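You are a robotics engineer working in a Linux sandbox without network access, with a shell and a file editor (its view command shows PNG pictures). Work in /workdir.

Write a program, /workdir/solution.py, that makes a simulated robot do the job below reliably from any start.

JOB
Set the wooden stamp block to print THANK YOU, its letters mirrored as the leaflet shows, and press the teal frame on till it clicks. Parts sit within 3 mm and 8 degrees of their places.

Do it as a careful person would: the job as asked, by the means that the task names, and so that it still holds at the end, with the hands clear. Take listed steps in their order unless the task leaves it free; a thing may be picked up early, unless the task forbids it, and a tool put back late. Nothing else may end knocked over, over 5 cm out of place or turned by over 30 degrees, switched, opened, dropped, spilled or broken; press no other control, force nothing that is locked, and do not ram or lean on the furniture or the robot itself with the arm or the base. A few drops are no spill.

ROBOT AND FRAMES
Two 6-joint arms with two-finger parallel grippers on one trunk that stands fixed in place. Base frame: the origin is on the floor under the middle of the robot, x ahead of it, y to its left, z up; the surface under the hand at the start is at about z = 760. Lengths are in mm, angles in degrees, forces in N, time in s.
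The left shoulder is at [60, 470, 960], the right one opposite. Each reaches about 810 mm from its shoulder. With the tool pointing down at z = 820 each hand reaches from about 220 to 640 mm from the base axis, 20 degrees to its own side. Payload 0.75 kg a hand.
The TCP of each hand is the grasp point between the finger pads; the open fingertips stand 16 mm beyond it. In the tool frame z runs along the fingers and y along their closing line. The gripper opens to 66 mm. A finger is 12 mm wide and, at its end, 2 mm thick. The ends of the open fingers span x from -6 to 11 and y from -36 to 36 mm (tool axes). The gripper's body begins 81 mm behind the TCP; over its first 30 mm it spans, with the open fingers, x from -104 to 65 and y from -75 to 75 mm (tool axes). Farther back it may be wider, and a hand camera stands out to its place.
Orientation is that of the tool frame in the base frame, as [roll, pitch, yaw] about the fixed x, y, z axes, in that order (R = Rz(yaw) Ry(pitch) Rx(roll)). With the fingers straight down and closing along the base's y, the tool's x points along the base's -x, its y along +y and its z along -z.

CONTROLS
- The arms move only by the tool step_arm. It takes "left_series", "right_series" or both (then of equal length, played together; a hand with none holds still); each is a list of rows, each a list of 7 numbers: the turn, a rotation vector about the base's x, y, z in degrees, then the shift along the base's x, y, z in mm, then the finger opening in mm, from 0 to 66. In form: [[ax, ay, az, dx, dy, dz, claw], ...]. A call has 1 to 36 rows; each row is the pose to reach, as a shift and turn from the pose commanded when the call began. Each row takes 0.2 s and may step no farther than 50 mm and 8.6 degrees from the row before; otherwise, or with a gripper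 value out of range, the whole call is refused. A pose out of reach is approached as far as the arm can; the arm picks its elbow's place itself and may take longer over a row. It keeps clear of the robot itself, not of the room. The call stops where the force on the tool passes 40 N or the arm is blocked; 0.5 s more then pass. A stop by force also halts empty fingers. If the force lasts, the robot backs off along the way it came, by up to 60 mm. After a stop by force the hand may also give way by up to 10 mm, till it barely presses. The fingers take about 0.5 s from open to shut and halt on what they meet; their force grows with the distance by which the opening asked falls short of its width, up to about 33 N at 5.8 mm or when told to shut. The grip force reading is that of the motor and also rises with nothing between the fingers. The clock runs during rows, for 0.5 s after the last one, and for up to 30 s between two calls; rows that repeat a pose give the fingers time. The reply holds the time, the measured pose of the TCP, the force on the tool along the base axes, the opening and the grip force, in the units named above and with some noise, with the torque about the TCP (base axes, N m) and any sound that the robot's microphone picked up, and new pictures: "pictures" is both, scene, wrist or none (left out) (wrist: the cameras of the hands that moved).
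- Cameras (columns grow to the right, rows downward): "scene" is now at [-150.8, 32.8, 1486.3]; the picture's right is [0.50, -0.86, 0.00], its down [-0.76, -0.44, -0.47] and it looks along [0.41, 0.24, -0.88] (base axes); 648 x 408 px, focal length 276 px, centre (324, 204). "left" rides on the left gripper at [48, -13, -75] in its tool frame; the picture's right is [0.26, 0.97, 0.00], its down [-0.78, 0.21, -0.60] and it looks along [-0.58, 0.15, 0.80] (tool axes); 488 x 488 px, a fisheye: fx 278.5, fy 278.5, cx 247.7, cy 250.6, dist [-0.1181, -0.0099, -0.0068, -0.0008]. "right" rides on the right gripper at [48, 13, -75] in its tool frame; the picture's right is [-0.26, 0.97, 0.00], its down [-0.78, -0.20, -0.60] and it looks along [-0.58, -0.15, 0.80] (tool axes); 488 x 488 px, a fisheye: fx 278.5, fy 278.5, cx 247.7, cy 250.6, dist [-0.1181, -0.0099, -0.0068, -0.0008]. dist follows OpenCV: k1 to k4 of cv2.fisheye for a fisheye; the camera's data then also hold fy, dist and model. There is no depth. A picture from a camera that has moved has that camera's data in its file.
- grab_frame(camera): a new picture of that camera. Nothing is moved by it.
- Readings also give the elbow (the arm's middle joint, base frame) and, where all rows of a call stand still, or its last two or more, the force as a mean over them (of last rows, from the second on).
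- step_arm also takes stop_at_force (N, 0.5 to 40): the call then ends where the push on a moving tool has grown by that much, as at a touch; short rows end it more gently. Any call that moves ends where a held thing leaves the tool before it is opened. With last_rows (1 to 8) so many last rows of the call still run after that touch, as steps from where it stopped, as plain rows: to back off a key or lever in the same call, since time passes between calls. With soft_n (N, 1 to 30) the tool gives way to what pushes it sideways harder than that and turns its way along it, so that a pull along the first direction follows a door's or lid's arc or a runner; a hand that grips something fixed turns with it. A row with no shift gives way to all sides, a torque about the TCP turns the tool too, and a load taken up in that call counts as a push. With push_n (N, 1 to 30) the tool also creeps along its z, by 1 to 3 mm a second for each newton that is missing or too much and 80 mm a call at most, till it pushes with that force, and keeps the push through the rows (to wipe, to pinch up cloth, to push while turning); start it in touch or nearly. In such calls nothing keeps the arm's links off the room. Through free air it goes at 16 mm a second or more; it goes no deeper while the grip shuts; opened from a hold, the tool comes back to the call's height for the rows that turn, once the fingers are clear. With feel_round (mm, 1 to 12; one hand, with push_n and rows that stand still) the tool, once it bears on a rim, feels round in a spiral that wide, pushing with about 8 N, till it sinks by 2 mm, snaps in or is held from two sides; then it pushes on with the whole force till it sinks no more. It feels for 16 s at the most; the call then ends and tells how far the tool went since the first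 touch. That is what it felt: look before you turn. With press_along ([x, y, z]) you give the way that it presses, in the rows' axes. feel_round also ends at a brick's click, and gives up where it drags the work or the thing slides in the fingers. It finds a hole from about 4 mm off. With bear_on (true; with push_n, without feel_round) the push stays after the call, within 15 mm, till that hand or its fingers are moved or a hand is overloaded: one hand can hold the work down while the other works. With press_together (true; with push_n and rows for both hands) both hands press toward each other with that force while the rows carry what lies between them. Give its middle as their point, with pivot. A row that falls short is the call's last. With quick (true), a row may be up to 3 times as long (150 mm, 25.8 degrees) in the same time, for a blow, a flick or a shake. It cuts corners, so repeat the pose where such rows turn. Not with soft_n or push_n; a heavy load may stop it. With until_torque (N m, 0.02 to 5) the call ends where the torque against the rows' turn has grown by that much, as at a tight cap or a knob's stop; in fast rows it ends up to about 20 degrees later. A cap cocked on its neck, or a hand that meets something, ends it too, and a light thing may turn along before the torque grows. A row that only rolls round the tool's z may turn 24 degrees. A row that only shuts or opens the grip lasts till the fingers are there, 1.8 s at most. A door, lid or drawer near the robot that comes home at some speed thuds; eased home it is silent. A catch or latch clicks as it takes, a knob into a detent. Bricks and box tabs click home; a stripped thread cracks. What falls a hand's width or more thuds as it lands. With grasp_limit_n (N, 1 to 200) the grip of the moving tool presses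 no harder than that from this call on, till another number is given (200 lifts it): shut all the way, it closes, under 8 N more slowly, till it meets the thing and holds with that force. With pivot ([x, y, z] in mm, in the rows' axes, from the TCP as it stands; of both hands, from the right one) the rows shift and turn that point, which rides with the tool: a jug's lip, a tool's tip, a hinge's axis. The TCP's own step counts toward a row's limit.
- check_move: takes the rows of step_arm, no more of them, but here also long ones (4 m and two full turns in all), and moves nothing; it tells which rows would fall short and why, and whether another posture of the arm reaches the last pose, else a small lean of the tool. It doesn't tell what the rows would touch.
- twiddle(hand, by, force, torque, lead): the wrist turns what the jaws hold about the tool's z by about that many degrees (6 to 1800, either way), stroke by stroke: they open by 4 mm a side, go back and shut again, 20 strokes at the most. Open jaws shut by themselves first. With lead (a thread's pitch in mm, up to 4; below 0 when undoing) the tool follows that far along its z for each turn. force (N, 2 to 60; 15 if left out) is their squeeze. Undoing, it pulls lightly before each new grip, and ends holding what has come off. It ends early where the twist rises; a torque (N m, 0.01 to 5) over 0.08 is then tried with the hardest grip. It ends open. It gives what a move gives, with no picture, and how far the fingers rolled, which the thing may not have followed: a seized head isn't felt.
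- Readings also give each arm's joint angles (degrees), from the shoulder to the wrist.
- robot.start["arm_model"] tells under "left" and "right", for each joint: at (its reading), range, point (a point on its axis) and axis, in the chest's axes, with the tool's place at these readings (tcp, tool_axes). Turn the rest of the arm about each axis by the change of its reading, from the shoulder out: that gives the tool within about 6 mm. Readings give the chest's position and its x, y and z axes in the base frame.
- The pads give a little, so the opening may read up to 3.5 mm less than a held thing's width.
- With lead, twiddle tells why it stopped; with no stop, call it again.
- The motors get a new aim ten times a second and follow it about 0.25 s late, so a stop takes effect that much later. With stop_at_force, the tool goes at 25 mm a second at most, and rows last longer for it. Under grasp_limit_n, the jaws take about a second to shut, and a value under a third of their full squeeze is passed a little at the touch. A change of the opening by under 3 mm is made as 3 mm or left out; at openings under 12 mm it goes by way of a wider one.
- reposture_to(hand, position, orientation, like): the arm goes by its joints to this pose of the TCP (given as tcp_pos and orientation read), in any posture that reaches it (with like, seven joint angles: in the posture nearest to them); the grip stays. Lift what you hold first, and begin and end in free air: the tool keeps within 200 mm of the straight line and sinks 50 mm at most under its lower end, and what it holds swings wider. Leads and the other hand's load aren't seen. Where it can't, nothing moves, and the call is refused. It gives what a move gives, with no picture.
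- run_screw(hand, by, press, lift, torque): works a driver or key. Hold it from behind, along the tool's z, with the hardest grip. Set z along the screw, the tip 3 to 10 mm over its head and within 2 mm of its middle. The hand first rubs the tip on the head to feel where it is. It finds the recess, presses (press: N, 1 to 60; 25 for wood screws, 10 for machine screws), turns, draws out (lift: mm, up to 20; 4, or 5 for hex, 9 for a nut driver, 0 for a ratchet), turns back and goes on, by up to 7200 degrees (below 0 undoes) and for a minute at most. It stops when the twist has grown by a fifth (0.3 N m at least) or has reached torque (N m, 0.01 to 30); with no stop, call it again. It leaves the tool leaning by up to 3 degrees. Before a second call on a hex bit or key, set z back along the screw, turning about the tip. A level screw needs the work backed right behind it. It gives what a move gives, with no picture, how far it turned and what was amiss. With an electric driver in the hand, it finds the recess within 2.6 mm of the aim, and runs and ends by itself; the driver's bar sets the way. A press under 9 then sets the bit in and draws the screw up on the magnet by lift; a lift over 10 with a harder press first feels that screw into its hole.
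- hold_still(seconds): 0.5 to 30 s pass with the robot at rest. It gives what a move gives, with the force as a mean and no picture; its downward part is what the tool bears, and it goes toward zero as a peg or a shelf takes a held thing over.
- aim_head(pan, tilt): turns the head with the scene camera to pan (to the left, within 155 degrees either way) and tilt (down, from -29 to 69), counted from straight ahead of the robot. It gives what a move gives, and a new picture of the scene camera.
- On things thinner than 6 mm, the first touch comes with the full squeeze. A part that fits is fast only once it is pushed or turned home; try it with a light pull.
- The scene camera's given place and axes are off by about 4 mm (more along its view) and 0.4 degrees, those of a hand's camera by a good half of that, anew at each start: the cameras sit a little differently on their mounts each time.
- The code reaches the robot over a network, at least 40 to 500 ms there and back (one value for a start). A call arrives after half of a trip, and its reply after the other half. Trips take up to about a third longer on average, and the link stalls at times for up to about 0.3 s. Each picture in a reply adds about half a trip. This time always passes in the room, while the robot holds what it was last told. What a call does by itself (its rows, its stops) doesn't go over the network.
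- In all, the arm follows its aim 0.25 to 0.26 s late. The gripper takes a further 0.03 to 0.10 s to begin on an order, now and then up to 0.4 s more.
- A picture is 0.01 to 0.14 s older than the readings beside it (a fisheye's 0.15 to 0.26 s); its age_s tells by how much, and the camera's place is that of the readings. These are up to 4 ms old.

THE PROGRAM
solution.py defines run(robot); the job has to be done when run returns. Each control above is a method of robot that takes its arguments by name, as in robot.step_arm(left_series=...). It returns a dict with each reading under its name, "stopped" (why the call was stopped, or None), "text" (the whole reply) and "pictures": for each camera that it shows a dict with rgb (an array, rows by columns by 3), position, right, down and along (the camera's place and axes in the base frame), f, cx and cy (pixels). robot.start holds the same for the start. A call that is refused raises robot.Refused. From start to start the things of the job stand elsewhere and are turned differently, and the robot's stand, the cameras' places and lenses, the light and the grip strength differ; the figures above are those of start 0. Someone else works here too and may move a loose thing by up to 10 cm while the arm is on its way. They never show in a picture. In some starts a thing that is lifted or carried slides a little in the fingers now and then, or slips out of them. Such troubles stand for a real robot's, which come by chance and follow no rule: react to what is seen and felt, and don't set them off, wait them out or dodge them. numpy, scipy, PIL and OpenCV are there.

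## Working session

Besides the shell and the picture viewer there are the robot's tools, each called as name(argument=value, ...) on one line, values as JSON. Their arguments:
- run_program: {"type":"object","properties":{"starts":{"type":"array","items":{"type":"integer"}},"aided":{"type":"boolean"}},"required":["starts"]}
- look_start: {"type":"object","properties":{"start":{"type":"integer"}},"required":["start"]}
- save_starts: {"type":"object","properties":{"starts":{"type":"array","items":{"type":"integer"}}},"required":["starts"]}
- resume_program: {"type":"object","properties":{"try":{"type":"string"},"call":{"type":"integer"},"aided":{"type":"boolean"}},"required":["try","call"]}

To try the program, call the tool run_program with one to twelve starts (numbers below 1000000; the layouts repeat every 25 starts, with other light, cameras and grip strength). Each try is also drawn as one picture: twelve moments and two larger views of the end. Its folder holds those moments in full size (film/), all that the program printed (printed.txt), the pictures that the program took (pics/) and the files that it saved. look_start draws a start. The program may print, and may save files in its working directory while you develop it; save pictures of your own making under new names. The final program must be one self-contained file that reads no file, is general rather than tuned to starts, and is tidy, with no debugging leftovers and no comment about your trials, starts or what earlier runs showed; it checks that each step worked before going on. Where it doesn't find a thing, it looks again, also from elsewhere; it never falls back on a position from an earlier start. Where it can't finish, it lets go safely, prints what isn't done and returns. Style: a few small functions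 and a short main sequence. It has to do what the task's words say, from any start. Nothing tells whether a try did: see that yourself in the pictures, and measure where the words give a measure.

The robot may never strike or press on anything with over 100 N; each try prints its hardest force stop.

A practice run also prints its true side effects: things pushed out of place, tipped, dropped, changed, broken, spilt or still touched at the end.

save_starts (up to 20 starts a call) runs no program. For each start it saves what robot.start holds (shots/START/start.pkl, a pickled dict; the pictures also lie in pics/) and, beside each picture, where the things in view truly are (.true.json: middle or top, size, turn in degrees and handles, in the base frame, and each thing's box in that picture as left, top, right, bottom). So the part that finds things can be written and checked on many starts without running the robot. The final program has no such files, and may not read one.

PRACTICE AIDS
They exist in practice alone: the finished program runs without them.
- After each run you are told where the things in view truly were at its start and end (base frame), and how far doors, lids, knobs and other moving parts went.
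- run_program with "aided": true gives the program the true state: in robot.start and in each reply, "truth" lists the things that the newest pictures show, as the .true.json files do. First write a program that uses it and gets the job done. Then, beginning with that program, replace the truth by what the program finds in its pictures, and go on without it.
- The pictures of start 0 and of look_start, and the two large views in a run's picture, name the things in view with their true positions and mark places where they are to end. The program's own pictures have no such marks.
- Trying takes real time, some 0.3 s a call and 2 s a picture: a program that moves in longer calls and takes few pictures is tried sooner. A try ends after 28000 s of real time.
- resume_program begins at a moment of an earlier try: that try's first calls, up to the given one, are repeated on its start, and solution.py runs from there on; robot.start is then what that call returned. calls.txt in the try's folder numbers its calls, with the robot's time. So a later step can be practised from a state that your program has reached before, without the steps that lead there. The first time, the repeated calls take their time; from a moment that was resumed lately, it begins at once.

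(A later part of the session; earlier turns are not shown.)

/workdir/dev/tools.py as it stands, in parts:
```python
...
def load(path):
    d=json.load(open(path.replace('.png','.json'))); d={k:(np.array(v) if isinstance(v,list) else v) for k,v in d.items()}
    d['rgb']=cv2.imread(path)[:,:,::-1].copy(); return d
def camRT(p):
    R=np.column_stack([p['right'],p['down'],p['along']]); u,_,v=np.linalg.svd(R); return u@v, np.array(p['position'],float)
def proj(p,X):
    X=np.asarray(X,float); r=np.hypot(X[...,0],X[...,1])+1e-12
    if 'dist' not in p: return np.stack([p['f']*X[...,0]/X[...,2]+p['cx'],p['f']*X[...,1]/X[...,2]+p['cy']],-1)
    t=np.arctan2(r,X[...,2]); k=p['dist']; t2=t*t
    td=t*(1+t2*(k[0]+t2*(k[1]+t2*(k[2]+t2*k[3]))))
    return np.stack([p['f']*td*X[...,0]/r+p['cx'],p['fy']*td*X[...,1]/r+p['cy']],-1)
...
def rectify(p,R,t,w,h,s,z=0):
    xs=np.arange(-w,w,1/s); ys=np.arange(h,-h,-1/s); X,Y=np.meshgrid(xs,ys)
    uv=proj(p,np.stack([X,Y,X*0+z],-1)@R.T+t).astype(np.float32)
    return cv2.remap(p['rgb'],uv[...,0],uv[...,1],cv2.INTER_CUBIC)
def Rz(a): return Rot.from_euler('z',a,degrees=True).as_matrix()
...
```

run_program(starts=[1,4], aided=true)

```text
start 1: the program ran to its end; ended at 162 s after 128 calls; force stops 0; side effects: none; picture: runs/005_start1/film.png
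truly, at the start (base frame, mm): wooden stamp block middle [396.0, 110.0, 772.0], turned -8.0 degrees; letter a block middle [470.0, -28.0, 776.0], turned -90.0 degrees; letter h block middle [470.0, -76.0, 776.0], turned -90.0 degrees; letter k block middle [470.0, -124.0, 776.0], turned -90.0 degrees; letter n block middle [470.0, -172.0, 776.0], turned -90.0 degrees; letter o block middle [420.0, -28.0, 776.0], turned -90.0 degrees; letter t block middle [420.0, -76.0, 776.0], turned -90.0 degrees; letter u block middle [420.0, -124.0, 776.0], turned -90.0 degrees; letter y block middle [420.0, -172.0, 776.0], turned -90.0 degrees; teal keeper frame middle [399.0, 288.0, 770.0], turned -8.0 degrees; scalloped lunch box front wall middle [363.0, -502.0, 913.0], turned to 71.9 degrees (shut 0.0, open 90.0); green type tray middle [445.0, -100.0, 765.0], turned -90.0 degrees; scalloped lunch box right front flap middle [272.0, -537.0, 899.0], turned to 82.6 degrees (shut 0.0, open 90.0); scalloped lunch box middle [365.0, -553.0, 820.0], turned -178.0 degrees; rubber stamp middle [605.0, -445.0, 799.0], turned -82.0 degrees; scalloped lunch box right wall middle [265.0, -579.0, 845.0], turned to 69.4 degrees (shut 0.0, open 90.0)
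truly, at the end (base frame, mm): wooden stamp block middle [396.0, 110.0, 772.0], turned -8.0 degrees; letter a block middle [470.0, -28.0, 776.0], turned -90.0 degrees; letter h block middle [470.0, -76.0, 776.0], turned -90.0 degrees; letter k block middle [470.0, -124.0, 776.0], turned -90.0 degrees; letter n block middle [470.0, -172.0, 776.0], turned -90.0 degrees; letter o block middle [420.0, -28.0, 776.0], turned -90.0 degrees; letter t block middle [420.0, -76.0, 776.0], turned -90.0 degrees; letter u block middle [420.0, -124.0, 776.0], turned -90.0 degrees; letter y block middle [420.0, -172.0, 776.0], turned -90.0 degrees; teal keeper frame middle [399.0, 288.0, 770.0], turned -8.0 degrees; green type tray middle [445.0, -100.0, 765.0], turned -90.0 degrees; scalloped lunch box front wall middle [363.0, -502.0, 913.0], turned to 71.9 degrees (shut 0.0, open 90.0); scalloped lunch box right front flap middle [272.0, -537.0, 899.0], turned to 82.6 degrees (shut 0.0, open 90.0); scalloped lunch box middle [365.0, -553.0, 820.0], turned -178.0 degrees; lid stamp leaflet middle [801.0, 229.0, 896.0], turned -84.0 degrees; scalloped lunch box right wall middle [265.0, -579.0, 845.0], turned to 69.4 degrees (shut 0.0, open 90.0)
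truly, parts that move: scalloped lunch box front wall turns from 0 (shut) to 90 (open) degrees: 71.9 at the start, 71.9 to 71.9 on the way, 71.9 at the end; scalloped lunch box right front flap turns from 0 (shut) to 90 (open) degrees: 82.6 at the start, 82.6 to 82.6 on the way, 82.6 at the end; scalloped lunch box right wall turns from 0 (shut) to 90 (open) degrees: 69.4 at the start, 69.4 to 69.4 on the way, 69.4 at the end; scalloped lunch box left front flap turns from 0 (shut) to 90 (open) degrees: 82.5 at the start, 82.5 to 82.5 on the way, 82.5 at the end; scalloped lunch box left wall turns from 0 (shut) to 90 (open) degrees: 69 at the start, 69 to 69 on the way, 69 at the end
e
ax2 -1 117.7 [394.7, 110.8, 841.8] [-179.7, 0.1, 172.0] [4.7, -5.9, 3.0] [0.26, 0.25, 0.01] [46.9, 34.8, 0.0, 81.0, 0.3, 63.9, 38.8] None
ax2 -1 119.8 [394.6, 111.1, 841.1] [-179.7, 0.0, 172.0] [1.6, -2.7, 2.0] [0.27, 0.24, 0.01] [46.9, 34.8, 0.0, 81.2, 0.3, 63.8, 38.8] None
ax2 -1 121.2 [394.4, 111.4, 839.7] [-179.6, 0.1, 172.0] [5.4, -6.7, 3.4] [0.26, 0.24, 0.01] [46.9, 34.8, 0.0, 81.4, 0.3, 63.5, 38.8] None
ax2 -1 123.4 [394.2, 111.7, 839.3] [-179.6, 0.1, 172.0] [-0.4, 1.1, 2.7] [0.28, 0.26, 0.05] [46.9, 34.8, 0.0, 81.5, 0.3, 63.4, 38.7] None
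ax2 -1 124.8 [394.7, 111.4, 839.1] [-179.6, 0.1, 172.0] [1.5, -0.9, 2.9] [0.28, 0.29, 0.03] [46.9, 34.9, 0.0, 81.5, 0.3, 63.3, 38.7] None
ax2 1 127.0 [394.6, 111.5, 838.8] [-179.6, 0.1, 172.0] [-1.3, 0.1, 2.3] [0.1, 0.12, 0.01] [46.9, 34.9, 0.0, 81.5, 0.3, 63.3, 38.7] None
ax2 1 128.4 [394.6, 111.6, 838.6] [-179.6, 0.1, 172.0] [-1.8, 1.0, 0.7] [-0.05, -0.07, 0.02] [46.9, 34.9, 0.0, 81.5, 0.3, 63.3, 38.7] None
ax2 1 130.6 [393.8, 112.3, 838.7] [-179.8, -0.1, 172.0] [-4.7, 4.5, -0.7] [-0.21, -0.21, 0.03] [46.9, 34.9, 0.0, 81.5, 0.3, 63.5, 38.7] None
ax2 1 131.9 [393.8, 112.3, 838.7] [-179.8, -0.1, 172.0] [-0.9, 2.5, -1.1] [-0.27, -0.26, -0.02] [46.9, 34.9, 0.0, 81.5, 0.3, 63.5, 38.7] None
ax2 1 134.0 [393.7, 112.2, 838.8] [-179.8, -0.1, 172.0] [-0.9, 2.8, -1.0] [-0.22, -0.22, -0.02] [46.9, 34.9, 0.0, 81.5, 0.3, 63.6, 38.7] None
ax2 1 135.4 [393.3, 112.5, 838.9] [-179.9, -0.2, 172.0] [-3.7, 4.0, -1.1] [-0.27, -0.26, 0.04] [46.9, 34.9, 0.0, 81.5, 0.3, 63.8, 38.7] None
yaw 138.5 [398.0, 98.1, 848.2] [179.9, 0.7, -148.0] [-5.1, 7.4, 2.3] [0.13, 0.27, 0.02] [48.0, 36.6, 0.0, 76.5, -0.7, 66.9, 80.2] None
yaw 141.6 [394.1, 101.4, 838.1] [-179.7, 0.8, -107.9] [6.3, -6.7, 2.4] [0.23, 0.29, 0.02] [48.2, 36.6, 0.0, 78.6, -0.9, 64.9, 120.6] None
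yaw 144.7 [402.0, 101.1, 838.9] [-179.6, 0.5, -68.3] [-8.7, 9.6, 1.7] [-0.05, 0.0, 0.0] [47.4, 37.6, 0.0, 76.5, -0.6, 66.2, 159.3] None
yaw 150.2 [403.2, 118.5, 832.8] [179.1, -2.7, 172.0] [11.4, -11.3, -5.0] [-0.22, -0.3, 0.03] [45.3, 37.5, 0.0, 78.0, 1.0, 67.2, 36.9] None
yaw 153.3 [396.6, 108.5, 836.2] [-178.9, -1.8, 132.5] [2.0, -1.2, -5.7] [0.29, 0.17, -0.01] [46.6, 37.2, 0.0, 78.0, 1.2, 66.7, -1.4] None
yaw 156.5 [397.1, 104.8, 851.1] [-178.2, 1.7, 91.8] [11.5, -13.1, -4.2] [0.03, -0.06, -0.05] [46.3, 35.2, 0.0, 78.3, 2.7, 66.4, -43.1] None
yaw 160.9 [403.9, 104.0, 853.8] [177.9, 0.8, 171.8] [-12.5, 15.1, -0.5] [-0.35, -0.21, -0.03] [47.6, 36.6, 0.0, 75.4, -2.3, 68.9, 40.2] None

start 4: the program ran to its end; ended at 114 s after 128 calls; force stops 0; side effects: none; picture: runs/005_start4/film.png
truly, at the start (base frame, mm): wooden stamp block middle [498.0, 175.0, 772.0], turned 35.0 degrees; letter a block middle [471.0, 21.0, 776.0], turned -94.0 degrees; letter h block middle [468.0, -27.0, 776.0], turned -94.0 degrees; letter k block middle [465.0, -75.0, 776.0], turned -94.0 degrees; letter n block middle [462.0, -123.0, 776.0], turned -94.0 degrees; letter o block middle [421.0, 24.0, 776.0], turned -94.0 degrees; letter t block middle [418.0, -24.0, 776.0], turned -94.0 degrees; letter u block middle [415.0, -72.0, 776.0], turned -94.0 degrees; letter y block middle [412.0, -120.0, 776.0], turned -94.0 degrees; teal keeper frame middle [471.0, 368.0, 773.0], turned -64.0 degrees; green type tray middle [441.0, -49.0, 765.0], turned -94.0 degrees; scalloped lunch box front wall middle [363.0, -452.0, 913.0], turned to 71.9 degrees (shut 0.0, open 90.0); scalloped lunch box right front flap middle [272.0, -487.0, 899.0], turned to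 82.6 degrees (shut 0.0, open 90.0); scalloped lunch box left front flap middle [457.0, -479.0, 900.0], turned to 82.5 degrees (shut 0.0, open 90.0); scalloped lunch box middle [365.0, -503.0, 820.0], turned -178.0 degrees; scalloped lunch box right wall middle [265.0, -529.0, 845.0], turned to 69.4 degrees (shut 0.0, open 90.0)
truly, at the end (base frame, mm): wooden stamp block middle [498.0, 175.0, 772.0], turned 35.0 degrees; letter a block middle [471.0, 21.0, 776.0], turned -94.0 degrees; letter h block middle [468.0, -27.0, 776.0], turned -94.0 degrees; letter k block middle [465.0, -75.0, 776.0], turned -94.0 degrees; letter n block middle [462.0, -123.0, 776.0], turned -94.0 degrees; letter o block middle [421.0, 24.0, 776.0], turned -94.0 degrees; letter t block middle [418.0, -24.0, 776.0], turned -94.0 degrees; letter u block middle [415.0, -72.0, 776.0], turned -94.0 degrees; letter y block middle [412.0, -120.0, 776.0], turned -94.0 degrees; teal keeper frame middle [471.0, 368.0, 773.0], turned -64.0 degrees; green type tray middle [441.0, -49.0, 765.0], turned -94.0 degrees; scalloped lunch box front wall middle [363.0, -452.0, 913.0], turned to 71.9 degrees (shut 0.0, open 90.0); lid stamp leaflet middle [838.0, 282.0, 896.0], turned -93.0 degrees; scalloped lunch box right front flap middle [272.0, -487.0, 899.0], turned to 82.6 degrees (shut 0.0, open 90.0); scalloped lunch box left front flap middle [457.0, -479.0, 900.0], turned to 82.5 degrees (shut 0.0, open 90.0); scalloped lunch box middle [365.0, -503.0, 820.0], turned -178.0 degrees
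truly, parts that move: scalloped lunch box front wall turns from 0 (shut) to 90 (open) degrees: 71.9 at the start, 71.9 to 71.9 on the way, 71.9 at the end; scalloped lunch box right front flap turns from 0 (shut) to 90 (open) degrees: 82.6 at the start, 82.6 to 82.6 on the way, 82.6 at the end; scalloped lunch box left front flap turns from 0 (shut) to 90 (open) degrees: 82.5 at the start, 82.5 to 82.5 on the way, 82.5 at the end; scalloped lunch box right wall turns from 0 (shut) to 90 (open) degrees: 69.4 at the start, 69.4 to 69.4 on the way, 69.4 at the end
2.3 [495.2, 176.5, 837.9] [179.6, 0.5, -144.9] [2.5, -2.1, 2.6] [0.23, 0.38, 0.0] [34.2, 41.9, 0.0, 68.7, -0.6, 69.6, 69.5] None
ax2 -1 83.7 [495.7, 176.1, 837.3] [179.8, 0.5, -144.9] [8.0, -4.2, 3.2] [0.23, 0.36, 0.05] [34.2, 41.9, 0.0, 68.8, -0.6, 69.3, 69.5] None
ax2 -1 84.7 [495.6, 176.2, 837.1] [179.7, 0.5, -144.9] [1.9, -1.9, 1.9] [0.19, 0.31, 0.06] [34.2, 41.9, 0.0, 68.8, -0.6, 69.3, 69.5] None
ax2 -1 86.1 [495.9, 176.0, 836.9] [179.9, 0.6, -144.9] [4.3, -2.8, 2.9] [0.25, 0.34, 0.03] [34.2, 41.9, 0.0, 68.9, -0.6, 69.1, 69.5] None
ax2 -1 87.1 [495.5, 176.5, 836.8] [179.8, 0.6, -144.9] [0.3, -0.2, 3.7] [0.15, 0.26, 0.04] [34.2, 42.0, 0.0, 68.9, -0.6, 69.1, 69.5] None
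ax2 1 88.6 [495.5, 176.6, 836.6] [179.8, 0.6, -144.9] [-0.5, -1.6, 3.1] [0.17, 0.28, 0.02] [34.2, 42.0, 0.0, 68.9, -0.6, 69.1, 69.5] None
ax2 1 89.7 [495.4, 176.6, 836.4] [179.8, 0.6, -144.9] [-1.9, 0.0, 1.3] [-0.03, -0.03, 0.04] [34.2, 42.0, 0.0, 68.9, -0.6, 69.1, 69.5] None
ax2 1 91.0 [495.5, 176.6, 836.4] [179.8, 0.6, -144.9] [-8.2, 5.6, -0.5] [-0.24, -0.33, 0.03] [34.2, 42.0, 0.0, 68.9, -0.6, 69.1, 69.5] None
ax2 1 92.1 [495.2, 176.8, 836.5] [179.7, 0.5, -144.9] [-9.2, 5.6, -1.8] [-0.27, -0.33, -0.01] [34.2, 42.0, 0.0, 68.9, -0.6, 69.3, 69.5] None
ax2 1 93.5 [495.0, 176.9, 836.6] [179.6, 0.5, -144.9] [-6.5, 4.3, -1.1] [-0.25, -0.33, 0.01] [34.2, 42.0, 0.0, 68.8, -0.6, 69.4, 69.5] None
ax2 1 94.5 [495.1, 176.8, 836.8] [179.6, 0.5, -144.9] [-6.3, 4.1, -3.0] [-0.22, -0.28, -0.01] [34.2, 42.0, 0.0, 68.8, -0.6, 69.4, 69.5] None
yaw 96.9 [501.1, 178.1, 845.9] [-179.7, 0.7, -105.7] [-14.8, 10.7, -0.6] [-0.11, -0.22, -0.06] [33.7, 42.0, 0.0, 66.9, -0.7, 71.0, 108.2] None
yaw 99.3 [495.7, 182.9, 837.8] [-179.9, 1.5, -64.4] [12.8, -7.9, 0.4] [0.1, 0.33, -0.02] [33.7, 42.0, 0.0, 68.6, -0.8, 70.6, 149.5] None
yaw 101.4 [499.9, 186.5, 838.1] [-179.4, 0.8, -38.3] [-5.5, 3.0, -2.2] [0.1, -0.03, -0.07] [33.1, 42.0, 0.0, 68.6, -0.7, 70.1, 175.0] None
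yaw 105.7 [491.7, 176.4, 845.2] [179.0, -2.4, -143.8] [-14.3, 10.1, -1.8] [-0.28, -0.29, 0.05] [33.5, 42.0, 0.0, 67.1, 2.0, 72.7, 69.0] None
yaw 108.1 [513.5, 162.9, 844.5] [-179.5, -0.4, 174.6] [-19.7, 13.8, -0.2] [-0.21, -0.32, 0.04] [33.9, 46.5, 0.0, 58.7, 0.7, 74.9, 28.3] None
yaw 110.5 [506.2, 181.4, 824.9] [-178.8, -2.4, 134.9] [20.4, -14.8, -4.1] [0.26, 0.31, 0.02] [32.7, 46.2, 0.0, 63.3, 0.7, 73.2, -12.7] None
yaw 114.1 [488.8, 184.4, 839.6] [176.9, 1.9, -145.3] [14.2, -8.9, -4.3] [-0.08, 0.1, -0.01] [34.8, 41.2, 0.0, 69.7, -3.0, 71.3, 70.5] None
```

```bash
cd /workdir; ls runs; cat runs/*_start4/printed.txt | cut -c1-170
```

```text
002_start1
004_start0
005_start1
005_start4
arrive 2.2 [493.6, 177.2, 843.4] [179.6, 0.2, -145.3] [-15.6, 9.4, 2.5] [0.31, 0.32, -0.06] [34.2, 41.2, 0.0, 68.9, -0.4, 70.2, 68.9] None
hold 3.4 [493.9, 177.1, 843.5] [179.6, 0.3, -145.3] [-14.1, 9.6, 2.0] [0.31, 0.29, -0.05] [34.1, 41.3, 0.0, 68.8, -0.4, 70.2, 68.9] None
hold 4.5 [494.2, 177.3, 843.5] [179.7, 0.3, -145.3] [-12.6, 8.4, 2.0] [0.26, 0.26, -0.05] [34.1, 41.3, 0.0, 68.8, -0.4, 70.2, 68.9] None
hold 5.7 [494.7, 177.1, 843.5] [179.8, 0.3, -145.2] [-7.7, 5.0, 3.6] [0.3, 0.31, -0.07] [34.1, 41.3, 0.0, 68.7, -0.3, 70.1, 69.0] None
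hold 6.9 [494.8, 176.6, 843.4] [179.8, 0.3, -145.2] [-6.5, 4.1, 2.7] [0.26, 0.29, -0.07] [34.1, 41.3, 0.0, 68.7, -0.3, 70.1, 69.0] None
ax0 1 8.2 [495.0, 176.6, 843.4] [179.8, 0.3, -145.2] [-13.5, 8.9, 1.4] [0.05, -0.06, -0.06] [34.1, 41.4, 0.0, 68.7, -0.3, 70.1, 69.0] None
ax0 1 9.2 [496.3, 175.9, 843.6] [180.0, 0.4, -145.2] [-16.9, 10.9, 0.4] [-0.16, -0.26, -0.02] [34.1, 41.5, 0.0, 68.3, -0.3, 70.1, 69.0] None
ax0 1 10.6 [497.6, 175.9, 843.2] [-180.0, 0.4, -145.1] [-17.1, 11.2, 0.0] [-0.16, -0.36, -0.02] [34.0, 41.8, 0.0, 67.9, -0.3, 70.1, 69.0] None
ax0 1 11.6 [498.3, 176.0, 843.3] [-180.0, 0.4, -145.1] [-13.8, 9.4, 0.0] [-0.16, -0.32, -0.02] [34.0, 41.8, 0.0, 67.8, -0.3, 70.2, 69.0] None
ax0 1 12.9 [499.5, 175.9, 843.1] [-180.0, 0.4, -145.0] [-17.3, 11.2, -0.4] [-0.23, -0.4, -0.01] [33.9, 42.1, 0.0, 67.3, -0.3, 70.5, 69.0] None
ax0 1 14.0 [499.8, 175.8, 843.0] [-180.0, 0.4, -145.0] [-16.9, 10.6, -0.1] [-0.18, -0.41, -0.03] [33.9, 42.2, 0.0, 67.2, -0.3, 70.5, 69.0] None
ax0 -1 15.4 [500.0, 175.7, 843.1] [-180.0, 0.4, -145.0] [-15.7, 10.2, 0.6] [-0.15, -0.34, -0.01] [33.9, 42.2, 0.0, 67.1, -0.3, 70.5, 69.0] None
ax0 -1 16.4 [500.4, 175.6, 843.3] [-180.0, 0.4, -145.0] [-2.9, 2.1, 2.8] [0.04, -0.05, -0.01] [33.9, 42.2, 0.0, 67.1, -0.3, 70.5, 69.0] None
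ax0 -1 17.8 [500.3, 175.7, 843.1] [-180.0, 0.4, -145.0] [4.5, -2.9, 2.1] [0.06, 0.02, 0.0] [33.9, 42.3, 0.0, 67.1, -0.3, 70.5, 69.0] None
ax0 -1 18.9 [498.8, 176.3, 841.2] [179.8, 0.4, -144.9] [7.6, -5.5, 3.5] [0.14, 0.43, -0.01] [34.0, 42.3, 0.0, 67.4, -0.5, 70.4, 69.1] None
ax0 -1 20.3 [497.4, 177.0, 839.3] [179.5, 0.3, -145.0] [9.6, -6.3, 1.4] [0.16, 0.45, 0.05] [34.0, 42.3, 0.0, 67.8, -0.5, 70.3, 69.1] None
ax0 -1 21.4 [496.1, 177.5, 837.0] [179.4, 0.3, -144.9] [11.5, -6.3, 1.5] [0.18, 0.39, -0.04] [34.0, 42.2, 0.0, 68.3, -0.5, 69.9, 69.2] None
ax0 -1 22.7 [495.1, 177.8, 835.9] [179.3, 0.3, -145.0] [12.6, -7.8, 0.1] [0.16, 0.39, 0.03] [34.1, 42.2, 0.0, 68.5, -0.5, 69.8, 69.2] None
ax0 -1 23.8 [494.1, 178.5, 834.3] [179.2, 0.2, -145.0] [12.3, -7.6, 1.0] [0.13, 0.39, 0.01] [34.1, 42.2, 0.0, 68.9, -0.5, 69.6, 69.2] None
ax0 -1 25.2 [493.0, 178.2, 833.7] [179.1, 0.2, -145.0] [12.8, -7.8, 0.1] [0.2, 0.4, 0.01] [34.1, 42.2, 0.0, 69.1, -0.5, 69.6, 69.3] None
ax0 -1 26.3 [491.4, 178.5, 832.1] [178.9, 0.1, -145.0] [13.8, -9.4, -0.4] [0.16, 0.42, 0.03] [34.2, 42.2, 0.0, 69.4, -0.5, 69.4, 69.4] None
ax0 -1 27.6 [490.3, 177.9, 831.1] [178.8, 0.1, -145.0] [14.4, -9.2, -1.2] [0.15, 0.42, 0.02] [34.4, 42.2, 0.0, 69.7, -0.5, 69.3, 69.5] None
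ax0 -1 28.7 [489.0, 178.6, 829.3] [178.6, 0.0, -145.0] [16.3, -10.2, -3.5] [0.2, 0.37, -0.02] [34.4, 42.1, 0.0, 70.1, -0.5, 69.1, 69.5] None
ax0 1 30.0 [488.9, 178.5, 829.5] [178.6, 0.0, -145.0] [6.5, -4.3, -3.4] [0.06, 0.18, 0.02] [34.4, 42.1, 0.0, 70.1, -0.5, 69.1, 69.5] None
ax0 1 31.1 [489.0, 178.5, 829.7] [178.6, 0.0, -145.0] [4.1, -3.1, -3.0] [-0.03, 0.11, 0.04] [34.4, 42.1, 0.0, 70.1, -0.5, 69.1, 69.5] None
ax0 1 32.5 [489.1, 178.4, 830.1] [178.7, 0.0, -145.0] [-5.1, 2.8, -4.2] [-0.18, -0.14, 0.03] [34.4, 42.1, 0.0, 70.1, -0.5, 69.1, 69.5] None
ax0 1 33.6 [489.4, 178.4, 830.4] [178.7, 0.1, -145.0] [-6.3, 3.6, -3.1] [-0.16, -0.14, 0.03] [34.4, 42.0, 0.0, 70.1, -0.5, 69.1, 69.5] None
ax0 1 35.0 [491.3, 177.7, 832.8] [179.0, 0.2, -144.9] [-7.1, 5.0, -3.5] [-0.23, -0.24, 0.06] [34.3, 42.0, 0.0, 69.6, -0.5, 69.2, 69.5] None
ax0 1 36.0 [492.8, 177.0, 834.8] [179.2, 0.3, -144.9] [-8.8, 4.4, -1.8] [-0.2, -0.15, 0.02] [34.3, 42.0, 0.0, 69.2, -0.5, 69.4, 69.5] None
ax1 1 37.3 [493.2, 177.6, 835.2] [179.3, 0.3, -144.9] [-0.7, -1.3, -1.5] [-0.19, -0.12, 0.07] [34.2, 42.0, 0.0, 69.1, -0.5, 69.4, 69.5] None
ax1 1 38.5 [493.3, 177.7, 835.3] [179.3, 0.3, -144.9] [0.2, -1.2, -1.6] [-0.17, -0.15, 0.09] [34.2, 42.0, 0.0, 69.1, -0.5, 69.4, 69.4] None
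ax1 1 39.8 [494.2, 178.7, 835.5] [179.3, 0.3, -144.9] [6.2, -3.7, -1.0] [-0.03, -0.01, 0.05] [34.0, 42.0, 0.0, 69.1, -0.5, 69.5, 69.3] None
ax1 1 40.9 [494.7, 179.5, 835.2] [179.3, 0.3, -144.9] [6.0, -5.2, -1.2] [-0.04, 0.0, 0.06] [34.0, 42.0, 0.0, 69.2, -0.5, 69.5, 69.2] None
ax1 1 42.3 [494.5, 180.6, 834.8] [179.2, 0.3, -144.9] [10.7, -7.8, -0.2] [0.1, 0.2, 0.05] [33.9, 42.0, 0.0, 69.3, -0.5, 69.4, 69.1] None
ax1 1 43.3 [494.0, 182.1, 833.3] [179.0, 0.2, -144.9] [12.6, -9.5, -0.3] [0.22, 0.37, 0.05] [33.8, 41.9, 0.0, 69.6, -0.5, 69.4, 69.0] None
ax1 -1 44.6 [494.0, 182.2, 833.3] [179.0, 0.2, -144.9] [4.2, -4.0, -1.1] [0.12, 0.27, 0.07] [33.7, 41.9, 0.0, 69.6, -0.5, 69.3, 69.0] None
ax1 -1 45.7 [494.0, 182.2, 833.4] [179.0, 0.2, -144.9] [6.3, -4.2, -1.0] [0.14, 0.31, 0.03] [33.7, 41.9, 0.0, 69.7, -0.5, 69.3, 69.0] None
ax1 -1 47.0 [493.7, 181.6, 833.6] [179.0, 0.2, -145.0] [-8.0, 4.5, -2.0] [-0.1, -0.09, -0.02] [33.8, 41.9, 0.0, 69.6, -0.5, 69.3, 69.0] None
ax1 -1 48.1 [493.9, 181.4, 833.9] [179.1, 0.2, -145.0] [-5.5, 4.8, -2.8] [-0.11, -0.1, 0.0] [33.8, 41.9, 0.0, 69.6, -0.5, 69.3, 69.0] None
ax1 -1 49.5 [493.7, 180.2, 834.6] [179.1, 0.3, -145.0] [-9.3, 7.6, -3.0] [-0.13, -0.1, -0.02] [33.9, 41.9, 0.0, 69.5, -0.5, 69.3, 69.1] None
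ax1 -1 50.6 [494.0, 179.3, 835.2] [179.3, 0.3, -145.0] [-10.0, 7.9, -1.9] [-0.29, -0.32, -0.03] [34.0, 41.9, 0.0, 69.3, -0.5, 69.3, 69.2] None
ax1 -1 52.0 [494.9, 178.1, 837.0] [179.5, 0.4, -145.0] [-11.4, 8.8, -2.3] [-0.28, -0.29, -0.04] [34.1, 41.9, 0.0, 69.0, -0.5, 69.5, 69.3] None
ax1 -1 53.1 [494.8, 176.4, 838.0] [179.6, 0.5, -145.0] [-12.4, 9.7, -2.1] [-0.26, -0.37, -0.03] [34.2, 41.9, 0.0, 68.7, -0.5, 69.6, 69.4] None
ax1 -1 54.4 [495.2, 175.8, 838.6] [179.7, 0.5, -145.0] [-13.5, 10.8, -1.4] [-0.24, -0.32, -0.03] [34.3, 41.9, 0.0, 68.6, -0.6, 69.7, 69.4] None
ax1 -1 55.5 [495.7, 174.8, 840.1] [179.8, 0.5, -145.0] [-13.6, 10.5, -1.8] [-0.29, -0.32, 0.0] [34.3, 41.9, 0.0, 68.3, -0.6, 69.8, 69.5] None
ax1 -1 56.9 [495.5, 172.5, 841.4] [179.9, 0.6, -145.0] [-15.3, 11.6, -0.3] [-0.26, -0.3, -0.06] [34.5, 41.9, 0.0, 68.0, -0.6, 70.0, 69.7] None
ax1 -1 57.9 [496.5, 171.3, 843.5] [-179.9, 0.6, -145.0] [-17.8, 12.2, -0.3] [-0.25, -0.36, -0.01] [34.6, 42.0, 0.0, 67.5, -0.6, 70.2, 69.8] None
ax1 1 59.4 [496.5, 171.1, 843.5] [-179.9, 0.6, -145.0] [-3.1, 2.0, 2.3] [-0.08, -0.04, -0.03] [34.6, 42.0, 0.0, 67.4, -0.6, 70.3, 69.8] None
ax1 1 60.4 [496.4, 171.2, 843.3] [-179.9, 0.6, -145.0] [4.0, -2.2, 2.8] [0.08, 0.16, 0.01] [34.6, 42.0, 0.0, 67.5, -0.6, 70.3, 69.8] None
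ax1 1 61.8 [495.2, 171.8, 841.7] [179.9, 0.6, -145.0] [7.1, -5.4, 2.6] [0.22, 0.35, 0.03] [34.6, 42.0, 0.0, 67.8, -0.6, 70.2, 69.8] None
ax1 1 62.9 [494.8, 172.7, 840.8] [179.7, 0.5, -144.9] [8.1, -6.2, 2.4] [0.19, 0.34, 0.06] [34.6, 42.0, 0.0, 67.9, -0.6, 70.2, 69.8] None
ax1 1 64.2 [494.9, 173.9, 840.1] [179.6, 0.5, -144.9] [8.6, -6.5, 2.0] [0.2, 0.35, 0.05] [34.4, 42.0, 0.0, 68.1, -0.6, 70.1, 69.7] None
ax1 1 65.3 [493.8, 175.5, 837.6] [179.4, 0.4, -144.9] [9.8, -7.3, 2.1] [0.2, 0.38, 0.05] [34.4, 42.0, 0.0, 68.6, -0.6, 69.9, 69.6] None
ax2 1 66.8 [493.7, 175.7, 837.4] [179.4, 0.4, -144.9] [6.0, -4.1, 0.2] [0.05, 0.14, 0.04] [34.4, 42.0, 0.0, 68.6, -0.6, 69.8, 69.6] None
ax2 1 67.8 [493.7, 175.8, 837.4] [179.4, 0.4, -144.9] [4.4, -2.8, -1.0] [-0.08, -0.06, 0.05] [34.4, 42.0, 0.0, 68.7, -0.6, 69.8, 69.6] None
ax2 1 69.2 [493.7, 176.3, 837.6] [179.3, 0.4, -144.9] [-4.1, 3.0, -2.6] [-0.25, -0.32, 0.06] [34.3, 42.0, 0.0, 68.6, -0.6, 69.9, 69.6] None
ax2 1 70.2 [493.6, 176.8, 837.8] [179.2, 0.3, -144.9] [-3.6, 1.9, -2.4] [-0.25, -0.3, 0.04] [34.3, 42.0, 0.0, 68.6, -0.6, 70.0, 69.5] None
ax2 1 71.5 [493.8, 176.8, 838.1] [179.2, 0.3, -144.9] [-2.7, 1.9, -2.2] [-0.22, -0.32, 0.06] [34.3, 42.0, 0.0, 68.6, -0.6, 70.1, 69.5] None
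ax2 1 72.6 [493.3, 177.2, 838.2] [179.0, 0.3, -144.9] [-4.7, 2.5, -3.4] [-0.22, -0.26, 0.06] [34.3, 42.0, 0.0, 68.6, -0.6, 70.3, 69.5] None
ax2 -1 74.0 [493.5, 177.2, 838.5] [179.1, 0.3, -144.9] [0.2, 0.4, -2.6] [-0.08, -0.08, 0.07] [34.3, 42.0, 0.0, 68.5, -0.6, 70.3, 69.5] None
ax2 -1 75.1 [493.6, 177.2, 838.6] [179.1, 0.3, -144.9] [0.3, -0.9, -0.5] [0.04, 0.04, -0.01] [34.3, 41.9, 0.0, 68.5, -0.6, 70.3, 69.5] None
ax2 -1 76.4 [493.7, 177.3, 838.7] [179.1, 0.3, -144.9] [0.5, -2.5, -1.0] [0.1, 0.21, 0.04] [34.2, 41.9, 0.0, 68.5, -0.6, 70.3, 69.5] None
ax2 -1 77.5 [493.7, 177.2, 838.8] [179.1, 0.3, -144.9] [1.6, -1.9, 0.8] [0.23, 0.33, 0.02] [34.2, 41.9, 0.0, 68.5, -0.6, 70.3, 69.5] None
ax2 -1 78.9 [494.6, 176.5, 838.9] [179.4, 0.4, -144.9] [6.5, -4.2, 1.5] [0.23, 0.33, 0.04] [34.2, 41.9, 0.0, 68.5, -0.6, 70.0, 69.5] None
ax2 -1 79.9 [494.9, 176.4, 838.5] [179.6, 0.5, -144.9] [8.8, -6.4, 2.7] [0.19, 0.33, 0.04] [34.2, 41.9, 0.0, 68.6, -0.6, 69.7, 69.5] None
ax2 -1 81.3 [495.1, 176.6, 838.1] [179.6, 0.5, -144.9] [9.2, -6.4, 2.3] [0.21, 0.35, 0.02] [34.2, 41.9, 0.0, 68.7, -0.6, 69.6, 69.5] None
ax2 -1 82.3 [495.2, 176.5, 837.9] [179.6, 0.5, -144.9] [2.5, -2.1, 2.6] [0.23, 0.38, 0.0] [34.2, 41.9, 0.0, 68.7, -0.6, 69.6, 69.5] None
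ax2 -1 83.7 [495.7, 176.1, 837.3] [179.8, 0.5, -144.9] [8.0, -4.2, 3.2] [0.23, 0.36, 0.05] [34.2, 41.9, 0.0, 68.8, -0.6, 69.3, 69.5] None
ax2 -1 84.7 [495.6, 176.2, 837.1] [179.7, 0.5, -144.9] [1.9, -1.9, 1.9] [0.19, 0.31, 0.06] [34.2, 41.9, 0.0, 68.8, -0.6, 69.3, 69.5] None
ax2 -1 86.1 [495.9, 176.0, 836.9] [179.9, 0.6, -144.9] [4.3, -2.8, 2.9] [0.25, 0.34, 0.03] [34.2, 41.9, 0.0, 68.9, -0.6, 69.1, 69.5] None
ax2 -1 87.1 [495.5, 176.5, 836.8] [179.8, 0.6, -144.9] [0.3, -0.2, 3.7] [0.15, 0.26, 0.04] [34.2, 42.0, 0.0, 68.9, -0.6, 69.1, 69.5] None
ax2 1 88.6 [495.5, 176.6, 836.6] [179.8, 0.6, -144.9] [-0.5, -1.6, 3.1] [0.17, 0.28, 0.02] [34.2, 42.0, 0.0, 68.9, -0.6, 69.1, 69.5] None
ax2 1 89.7 [495.4, 176.6, 836.4] [179.8, 0.6, -144.9] [-1.9, 0.0, 1.3] [-0.03, -0.03, 0.04] [34.2, 42.0, 0.0, 68.9, -0.6, 69.1, 69.5] None
ax2 1 91.0 [495.5, 176.6, 836.4] [179.8, 0.6, -144.9] [-8.2, 5.6, -0.5] [-0.24, -0.33, 0.03] [34.2, 42.0, 0.0, 68.9, -0.6, 69.1, 69.5] None
ax2 1 92.1 [495.2, 176.8, 836.5] [179.7, 0.5, -144.9] [-9.2, 5.6, -1.8] [-0.27, -0.33, -0.01] [34.2, 42.0, 0.0, 68.9, -0.6, 69.3, 69.5] None
ax2 1 93.5 [495.0, 176.9, 836.6] [179.6, 0.5, -144.9] [-6.5, 4.3, -1.1] [-0.25, -0.33, 0.01] [34.2, 42.0, 0.0, 68.8, -0.6, 69.4, 69.5] None
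ax2 1 94.5 [495.1, 176.8, 836.8] [179.6, 0.5, -144.9] [-6.3, 4.1, -3.0] [-0.22, -0.28, -0.01] [34.2, 42.0, 0.0, 68.8, -0.6, 69.4, 69.5] None
yaw 96.9 [501.1, 178.1, 845.9] [-179.7, 0.7, -105.7] [-14.8, 10.7, -0.6] [-0.11, -0.22, -0.06] [33.7, 42.0, 0.0, 66.9, -0.7, 71.0, 108.2] None
yaw 99.3 [495.7, 182.9, 837.8] [-179.9, 1.5, -64.4] [12.8, -7.9, 0.4] [0.1, 0.33, -0.02] [33.7, 42.0, 0.0, 68.6, -0.8, 70.6, 149.5] None
yaw 101.4 [499.9, 186.5, 838.1] [-179.4, 0.8, -38.3] [-5.5, 3.0, -2.2] [0.1, -0.03, -0.07] [33.1, 42.0, 0.0, 68.6, -0.7, 70.1, 175.0] None
yaw 105.7 [491.7, 176.4, 845.2] [179.0, -2.4, -143.8] [-14.3, 10.1, -1.8] [-0.28, -0.29, 0.05] [33.5, 42.0, 0.0, 67.1, 2.0, 72.7, 69.0] None
yaw 108.1 [513.5, 162.9, 844.5] [-179.5, -0.4, 174.6] [-19.7, 13.8, -0.2] [-0.21, -0.32, 0.04] [33.9, 46.5, 0.0, 58.7, 0.7, 74.9, 28.3] None
yaw 110.5 [506.2, 181.4, 824.9] [-178.8, -2.4, 134.9] [20.4, -14.8, -4.1] [0.26, 0.31, 0.02] [32.7, 46.2, 0.0, 63.3, 0.7, 73.2, -12.7] None
yaw 114.1 [488.8, 184.4, 839.6] [176.9, 1.9, -145.3] [14.2, -8.9, -4.3] [-0.08, 0.1, -0.01] [34.8, 41.2, 0.0, 69.7, -3.0, 71.3, 70.5] None
```

```bash
cd /workdir; cat > dev/v0.py <<'EOF'
from tools import *
from scipy.ndimage import map_coordinates, gaussian_filter, gaussian_filter1d
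def block_edges(px=9.75,py=9.75,ry=26.5,pitch=21,ox=59,oy=44,step=2.5):
    P=[];N=[];K=[]
    def rect(cx,cy,hx,hy,z,sg,kind,m):
        for ax in (0,1):
            h=(hx,hy); L=h[1-ax]-m
            for s in (-1,1):
                for u in np.linspace(-L,L,int(2*L/step)+1):
                    p=[0,0,z]; p[ax]=s*h[ax]; p[1-ax]=u; p[0]+=cx;p[1]+=cy
                    n=[0,0,0]; n[ax]=s*sg
                    P.append(p);N.append(n);K.append(kind)
    for i in range(-2,3):
        for s in (-1,1): rect(i*pitch,s*ry,px,py,0,-1,0,2.0)
    rect(0,0,ox,oy,0,1,1,4)
    return np.array(P,float),np.array(N,float),np.array(K)
def measure(img,uv,n,L):
    s=np.arange(-L-2,L+2.01,0.5); t=np.stack([-n[:,1],n[:,0]],1)
    prof=0
    for o in (-1.5,0,1.5):
        q=uv[:,None]+s[None,:,None]*n[:,None]+o*t[:,None]
        prof=prof+map_coordinates(img,[q[...,1],q[...,0]],order=1,mode='nearest')/3
    g=-gaussian_filter1d(prof,1.2,axis=1,order=1)*2
    i=np.argmax(g[:,4:-4],1)+4; r=np.arange(len(i))
    a,b,c=g[r,i-1],g[r,i],g[r,i+1]
    ok=(b>a)&(b>c)
    off=s[i]+0.25*(a-c)/np.where(ok,a-2*b+c,-1)
    return off,np.where(ok,b,0)
def fit(p,R,t,Ls=(10,7,5,3,2,2),model=None,ret=False):
    P,N,K=model or block_edges()
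    im=p['rgb'].astype(np.float32); lum=im[...,0]*.5+im[...,1]*.5; chro=im[...,0]-im[...,2]
    dark=cv2.dilate(((gaussian_filter(chro,1)<12)&(gaussian_filter(lum,1)<110)).astype(np.uint8),np.ones((7,7)))
    for L in Ls:
        X=P@R.T+t; Nc=N@R.T
        vis=(X*Nc).sum(1)/np.linalg.norm(X,axis=1)>0.02
        uv=proj(p,X); T=np.cross(N,[0,0,1])@R.T
        tt=proj(p,X+T*.1)-uv; n=np.stack([tt[:,1],-tt[:,0]],1); n/=np.linalg.norm(n,axis=1)[:,None]
        n*=np.sign(((proj(p,X+Nc*.1)-uv)*n).sum(1))[:,None]
        o0,s0=measure(lum,uv,n,L); o1,s1=measure(chro,uv,n,L)
        off=np.where(K==0,o0,o1); st=np.where(K==0,s0,s1)
        ui=np.clip(uv.round().astype(int),0,487)
        use=vis&(st>4)&(dark[ui[:,1],ui[:,0]]==0)
        tgt=uv+n*off[:,None]
        def f(x):
            r=((proj(p,P[use]@(Rot.from_rotvec(x[:3]/100).as_matrix()@R).T+t+x[3:6])-tgt[use])*n[use]).sum(1)
            return r+x[6]*(K[use]==0)+x[7]*(K[use]==1)
        s=least_squares(lambda x:np.r_[f(x),x[6:]*(3 if L<3 else 30)],np.zeros(8),loss='soft_l1' if L>3 else 'cauchy',f_scale=0.4)
        R=Rot.from_rotvec(s.x[:3]/100).as_matrix()@R; t=t+s.x[3:6]
    r=f(s.x)
    if ret: return R,t,dict(P=P[use],N=N[use],K=K[use],tgt=tgt[use],n=n[use],r=r,b=s.x[6:])
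    return R,t,np.median(np.abs(r)),use.sum(),s.x[6:]
def coarse(p,R,t):
    im=rectify(p,R,t,90,75,1).astype(np.float32); m=((im[...,0]-im[...,2])/(im.sum(2)+30)>0.09)*1.0
    m[(im.max(2)<90)&(m==0)]=0.5
    best=None
    for a in range(-8,9,2):
        T=np.zeros((115,145),np.float32); c=np.array([[-59,-44],[59,-44],[59,44],[-59,44]])@Rz(a)[:2,:2].T*[1,-1]+[72,57]
        cv2.fillConvexPoly(T,np.int32(c*16),1,shift=4)
        r=cv2.matchTemplate(m.astype(np.float32)-.5,T-.5,cv2.TM_CCORR); _,v,_,l=cv2.minMaxLoc(r)
        if best is None or v>best[0]: best=(v,a,l)
    _,a,l=best
    return R@Rz(a),t+R@[l[0]+72-90,75-(l[1]+57),0]
EOF
cat > /tmp/t.py <<'EOF'
import sys; sys.path.insert(0,'/workdir/dev')
from v0 import *
for run,(c,yaw) in {'005_start4':([498,175,784],35),'005_start1':([396,110,784],-8)}.items():
    log=pickle.load(open(f'runs/{run}/log.pkl','rb')); out=[]
    for i,(tag,rep) in enumerate(log):
        if tag!='s': continue
        p=rep['pictures']['left']; Rc,tc=camRT(p)
        R0=Rc.T@Rz(yaw); t0=Rc.T@(np.array(c)-tc)
        R,t=coarse(p,R0,t0)
        R,t,e,n,b=fit(p,R,t)
        Rt=Rz(yaw)@R.T; tt=np.array(c)-Rt@t
        tcp=np.array(log[i-1][1]['left_tcp_pos']); loc=Rc.T@(tcp-tc)
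        out.append((p,R,t))
        if len(out)%2 or len(out)>37: print(tcp,'dTCP',tt+Rt@np.array([0.6,-1.2,89.5])-(tc+Rc@np.array([0.6,-1.2,89.5])),'dR',Rot.from_matrix(Rt@Rc.T).as_rotvec(degrees=True),round(e,2),n,b)
    pickle.dump(out,open(f'/tmp/{run}.pkl','wb'))
EOF
python3 /tmp/t.py
```

```text
[494.8 176.6 843.4] dTCP [-0.87  0.75  3.71] dR [-0.55  0.37  1.95] 0.14 164 [-0.27 -0.09]
[498.3 176.  843.3] dTCP [-0.86  0.3   3.75] dR [-0.44  0.39  1.87] 0.15 165 [-0.25 -0.05]
[500.4 175.6 843.3] dTCP [-0.67  0.47  3.54] dR [-0.36  0.45  1.92] 0.15 162 [-0.32 -0.06]
[496.1 177.5 837. ] dTCP [-0.62  0.94  3.63] dR [-0.6   0.35  1.94] 0.14 159 [-0.35 -0.11]
[491.4 178.5 832.1] dTCP [-0.54  0.88  2.8 ] dR [-0.62  0.19  1.95] 0.16 157 [-0.59 -0.85]
[489.  178.5 829.7] dTCP [-0.98  0.91  2.44] dR [-0.61  0.15  2.  ] 0.15 158 [-0.74 -1.09]
[492.8 177.  834.8] dTCP [-1.12  1.33  3.1 ] dR [-0.86  0.03  1.91] 0.12 160 [-0.36 -0.53]
[494.7 179.5 835.2] dTCP [-0.86  1.25  2.93] dR [-0.66  0.16  2.01] 0.13 156 [-0.45 -0.71]
[494.  182.2 833.4] dTCP [-0.75  1.1   2.8 ] dR [-0.61  0.24  1.99] 0.14 164 [-0.53 -0.72]
[494.  179.3 835.2] dTCP [-0.98  1.    2.95] dR [-0.57  0.29  1.98] 0.12 156 [-0.55 -0.65]
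[495.7 174.8 840.1] dTCP [-0.51  0.75  3.7 ] dR [-0.47  0.49  1.92] 0.15 156 [-0.31 -0.04]
[496.4 171.2 843.3] dTCP [-1.24  1.7   3.37] dR [-1.17 -0.16  1.8 ] 0.29 133 [ 0.02 -0.3 ]
[493.8 175.5 837.6] dTCP [-0.67  0.86  3.64] dR [-0.53  0.33  1.92] 0.13 151 [-0.3  -0.11]
[493.6 176.8 837.8] dTCP [-0.78  0.86  3.34] dR [-0.55  0.35  1.93] 0.14 155 [-0.41 -0.33]
[493.6 177.2 838.6] dTCP [-0.74  0.68  3.71] dR [-0.6   0.34  1.95] 0.14 157 [-0.33 -0.15]
[494.9 176.4 838.5] dTCP [-0.38  0.72  4.18] dR [-0.54  0.39  1.95] 0.14 161 [-0.31 -0.05]
[495.6 176.2 837.1] dTCP [-0.38  0.79  3.85] dR [-0.56  0.42  1.97] 0.15 159 [-0.35 -0.04]
[495.4 176.6 836.4] dTCP [-0.71  0.54  3.86] dR [-0.5   0.38  1.94] 0.12 154 [-0.32 -0.04]
[495.1 176.8 836.8] dTCP [-0.59  0.72  3.56] dR [-0.49  0.38  1.95] 0.11 155 [-0.33 -0.13]
[501.1 178.1 845.9] dTCP [-2.89  2.06  2.  ] dR [-2.08 -0.51  1.72] 0.11 138 [ 0.09 -0.99]
[495.7 182.9 837.8] dTCP [-1.04 -1.56  5.36] dR [-1.1   0.18  1.96] 0.17 170 [0.75 0.97]
[499.9 186.5 838.1] dTCP [-0.96 -0.26  1.47] dR [-1.94  0.12  2.01] 0.1 128 [-0.09 -1.06]
[491.7 176.4 845.2] dTCP [-0.63  0.68  2.93] dR [-0.52  0.25  1.99] 0.14 150 [-0.45 -0.59]
[513.5 162.9 844.5] dTCP [1.15 2.07 2.01] dR [-1.2   0.29  1.99] 0.09 193 [-0.39 -0.44]
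[506.2 181.4 824.9] dTCP [2.17 2.15 4.08] dR [-1.12 -0.1   2.02] 0.15 126 [0.54 0.08]
[488.8 184.4 839.6] dTCP [-0.82  0.82  2.75] dR [-0.72  0.41  2.04] 0.14 163 [-0.53 -0.73]
[393.5 111.6 846.6] dTCP [-5.01  1.2   0.35] dR [-2.94 -0.04  2.48] 0.67 136 [ 0.8  -0.16]
[395.5 111.7 845.8] dTCP [-5.4  -0.75  1.42] dR [-1.98  0.28  2.61] 0.17 153 [0.04 0.03]
[399.  111.4 845.2] dTCP [-5.54 -0.88  1.22] dR [-1.95  0.1   2.51] 0.16 163 [0.04 0.01]
[396.4 111.6 843. ] dTCP [-5.49 -1.01  1.59] dR [-1.76  0.18  2.64] 0.18 153 [0.   0.04]
[392.2 111.6 839.7] dTCP [-5.3   0.31  0.8 ] dR [-3.02  0.37  2.53] 0.51 140 [-0.33 -1.15]
[389.  112.5 837.8] dTCP [-5.44  0.86  0.45] dR [-3.32  0.51  2.59] 0.11 133 [-0.46 -1.48]
[392.  112.4 839.5] dTCP [-5.4   0.74  0.25] dR [-3.1   0.28  2.56] 0.1 137 [-0.42 -1.36]
[393.4 114.5 839.2] dTCP [-5.45 -0.77  1.57] dR [-1.79  0.2   2.6 ] 0.14 157 [-0.05 -0.01]
[392.1 117.6 836.5] dTCP [-5.18  0.68  0.29] dR [-3.18  0.38  2.59] 0.21 147 [-0.43 -1.49]
[394.  114.6 840.2] dTCP [-5.67 -1.24  1.24] dR [-1.49  0.04  2.61] 0.14 164 [-0.08  0.03]
[394.6 109.6 844.3] dTCP [-5.45  1.14  0.27] dR [-3.45  0.35  2.43] 1.19 147 [-0.39 -1.45]
[394.9 107.6 845.4] dTCP [-5.46 -0.35  1.56] dR [-2.21  0.31  2.6 ] 0.61 133 [ 0.08 -0.06]
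[393.6 111.1 841.2] dTCP [-5.51 -1.11  1.33] dR [-1.75  0.22  2.61] 0.79 143 [-0.04 -0.06]
[393.  112.3 841. ] dTCP [-5.61 -1.07  1.38] dR [-1.78  0.08  2.62] 0.17 156 [-0.03  0.04]
[393.1 112.2 842.6] dTCP [-5.39 -0.82  1.28] dR [-1.8   0.17  2.58] 0.17 155 [ 0. -0.]
[394.5 111.2 842.3] dTCP [-5.46 -0.93  1.32] dR [-1.74  0.11  2.62] 0.16 141 [ 0.02 -0.  ]
[394.4 111.4 839.7] dTCP [-5.57 -1.26  1.3 ] dR [-1.55  0.    2.55] 0.16 144 [-0.04  0.01]
[394.6 111.6 838.6] dTCP [-5.3  -1.05  1.54] dR [-1.71  0.2   2.62] 0.16 149 [-0.02  0.03]
[393.3 112.5 838.9] dTCP [-5.68 -1.28  1.4 ] dR [-1.63  0.04  2.64] 0.17 154 [-0.06  0.01]
[398.   98.1 848.2] dTCP [-5.54 -2.11  3.47] dR [-2.69  0.83  2.5 ] 0.19 184 [1.19 0.96]
[394.1 101.4 838.1] dTCP [-4.04 -4.15  2.12] dR [-2.38  0.55  2.65] 0.16 140 [1.01 0.04]
[402.  101.1 838.9] dTCP [-1.88 -6.78  1.28] dR [-0.62  0.52  2.63] 0.19 178 [0.03 0.43]
[403.2 118.5 832.8] dTCP [-5.43 -0.59  1.58] dR [-2.03 -0.01  2.54] 0.19 175 [-0.05  0.03]
[396.6 108.5 836.2] dTCP [-3.18  1.38  0.43] dR [-2.83  0.79  2.72] 0.22 187 [ 0.22 -0.73]
[397.1 104.8 851.1] dTCP [-0.79  3.07  2.63] dR [-3.78  0.89  2.55] 0.12 189 [0.7  0.03]
[403.9 104.  853.8] dTCP [-5.38  2.2   0.1 ] dR [-3.71  0.28  2.17] 0.11 125 [ 0.84 -0.46]
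```

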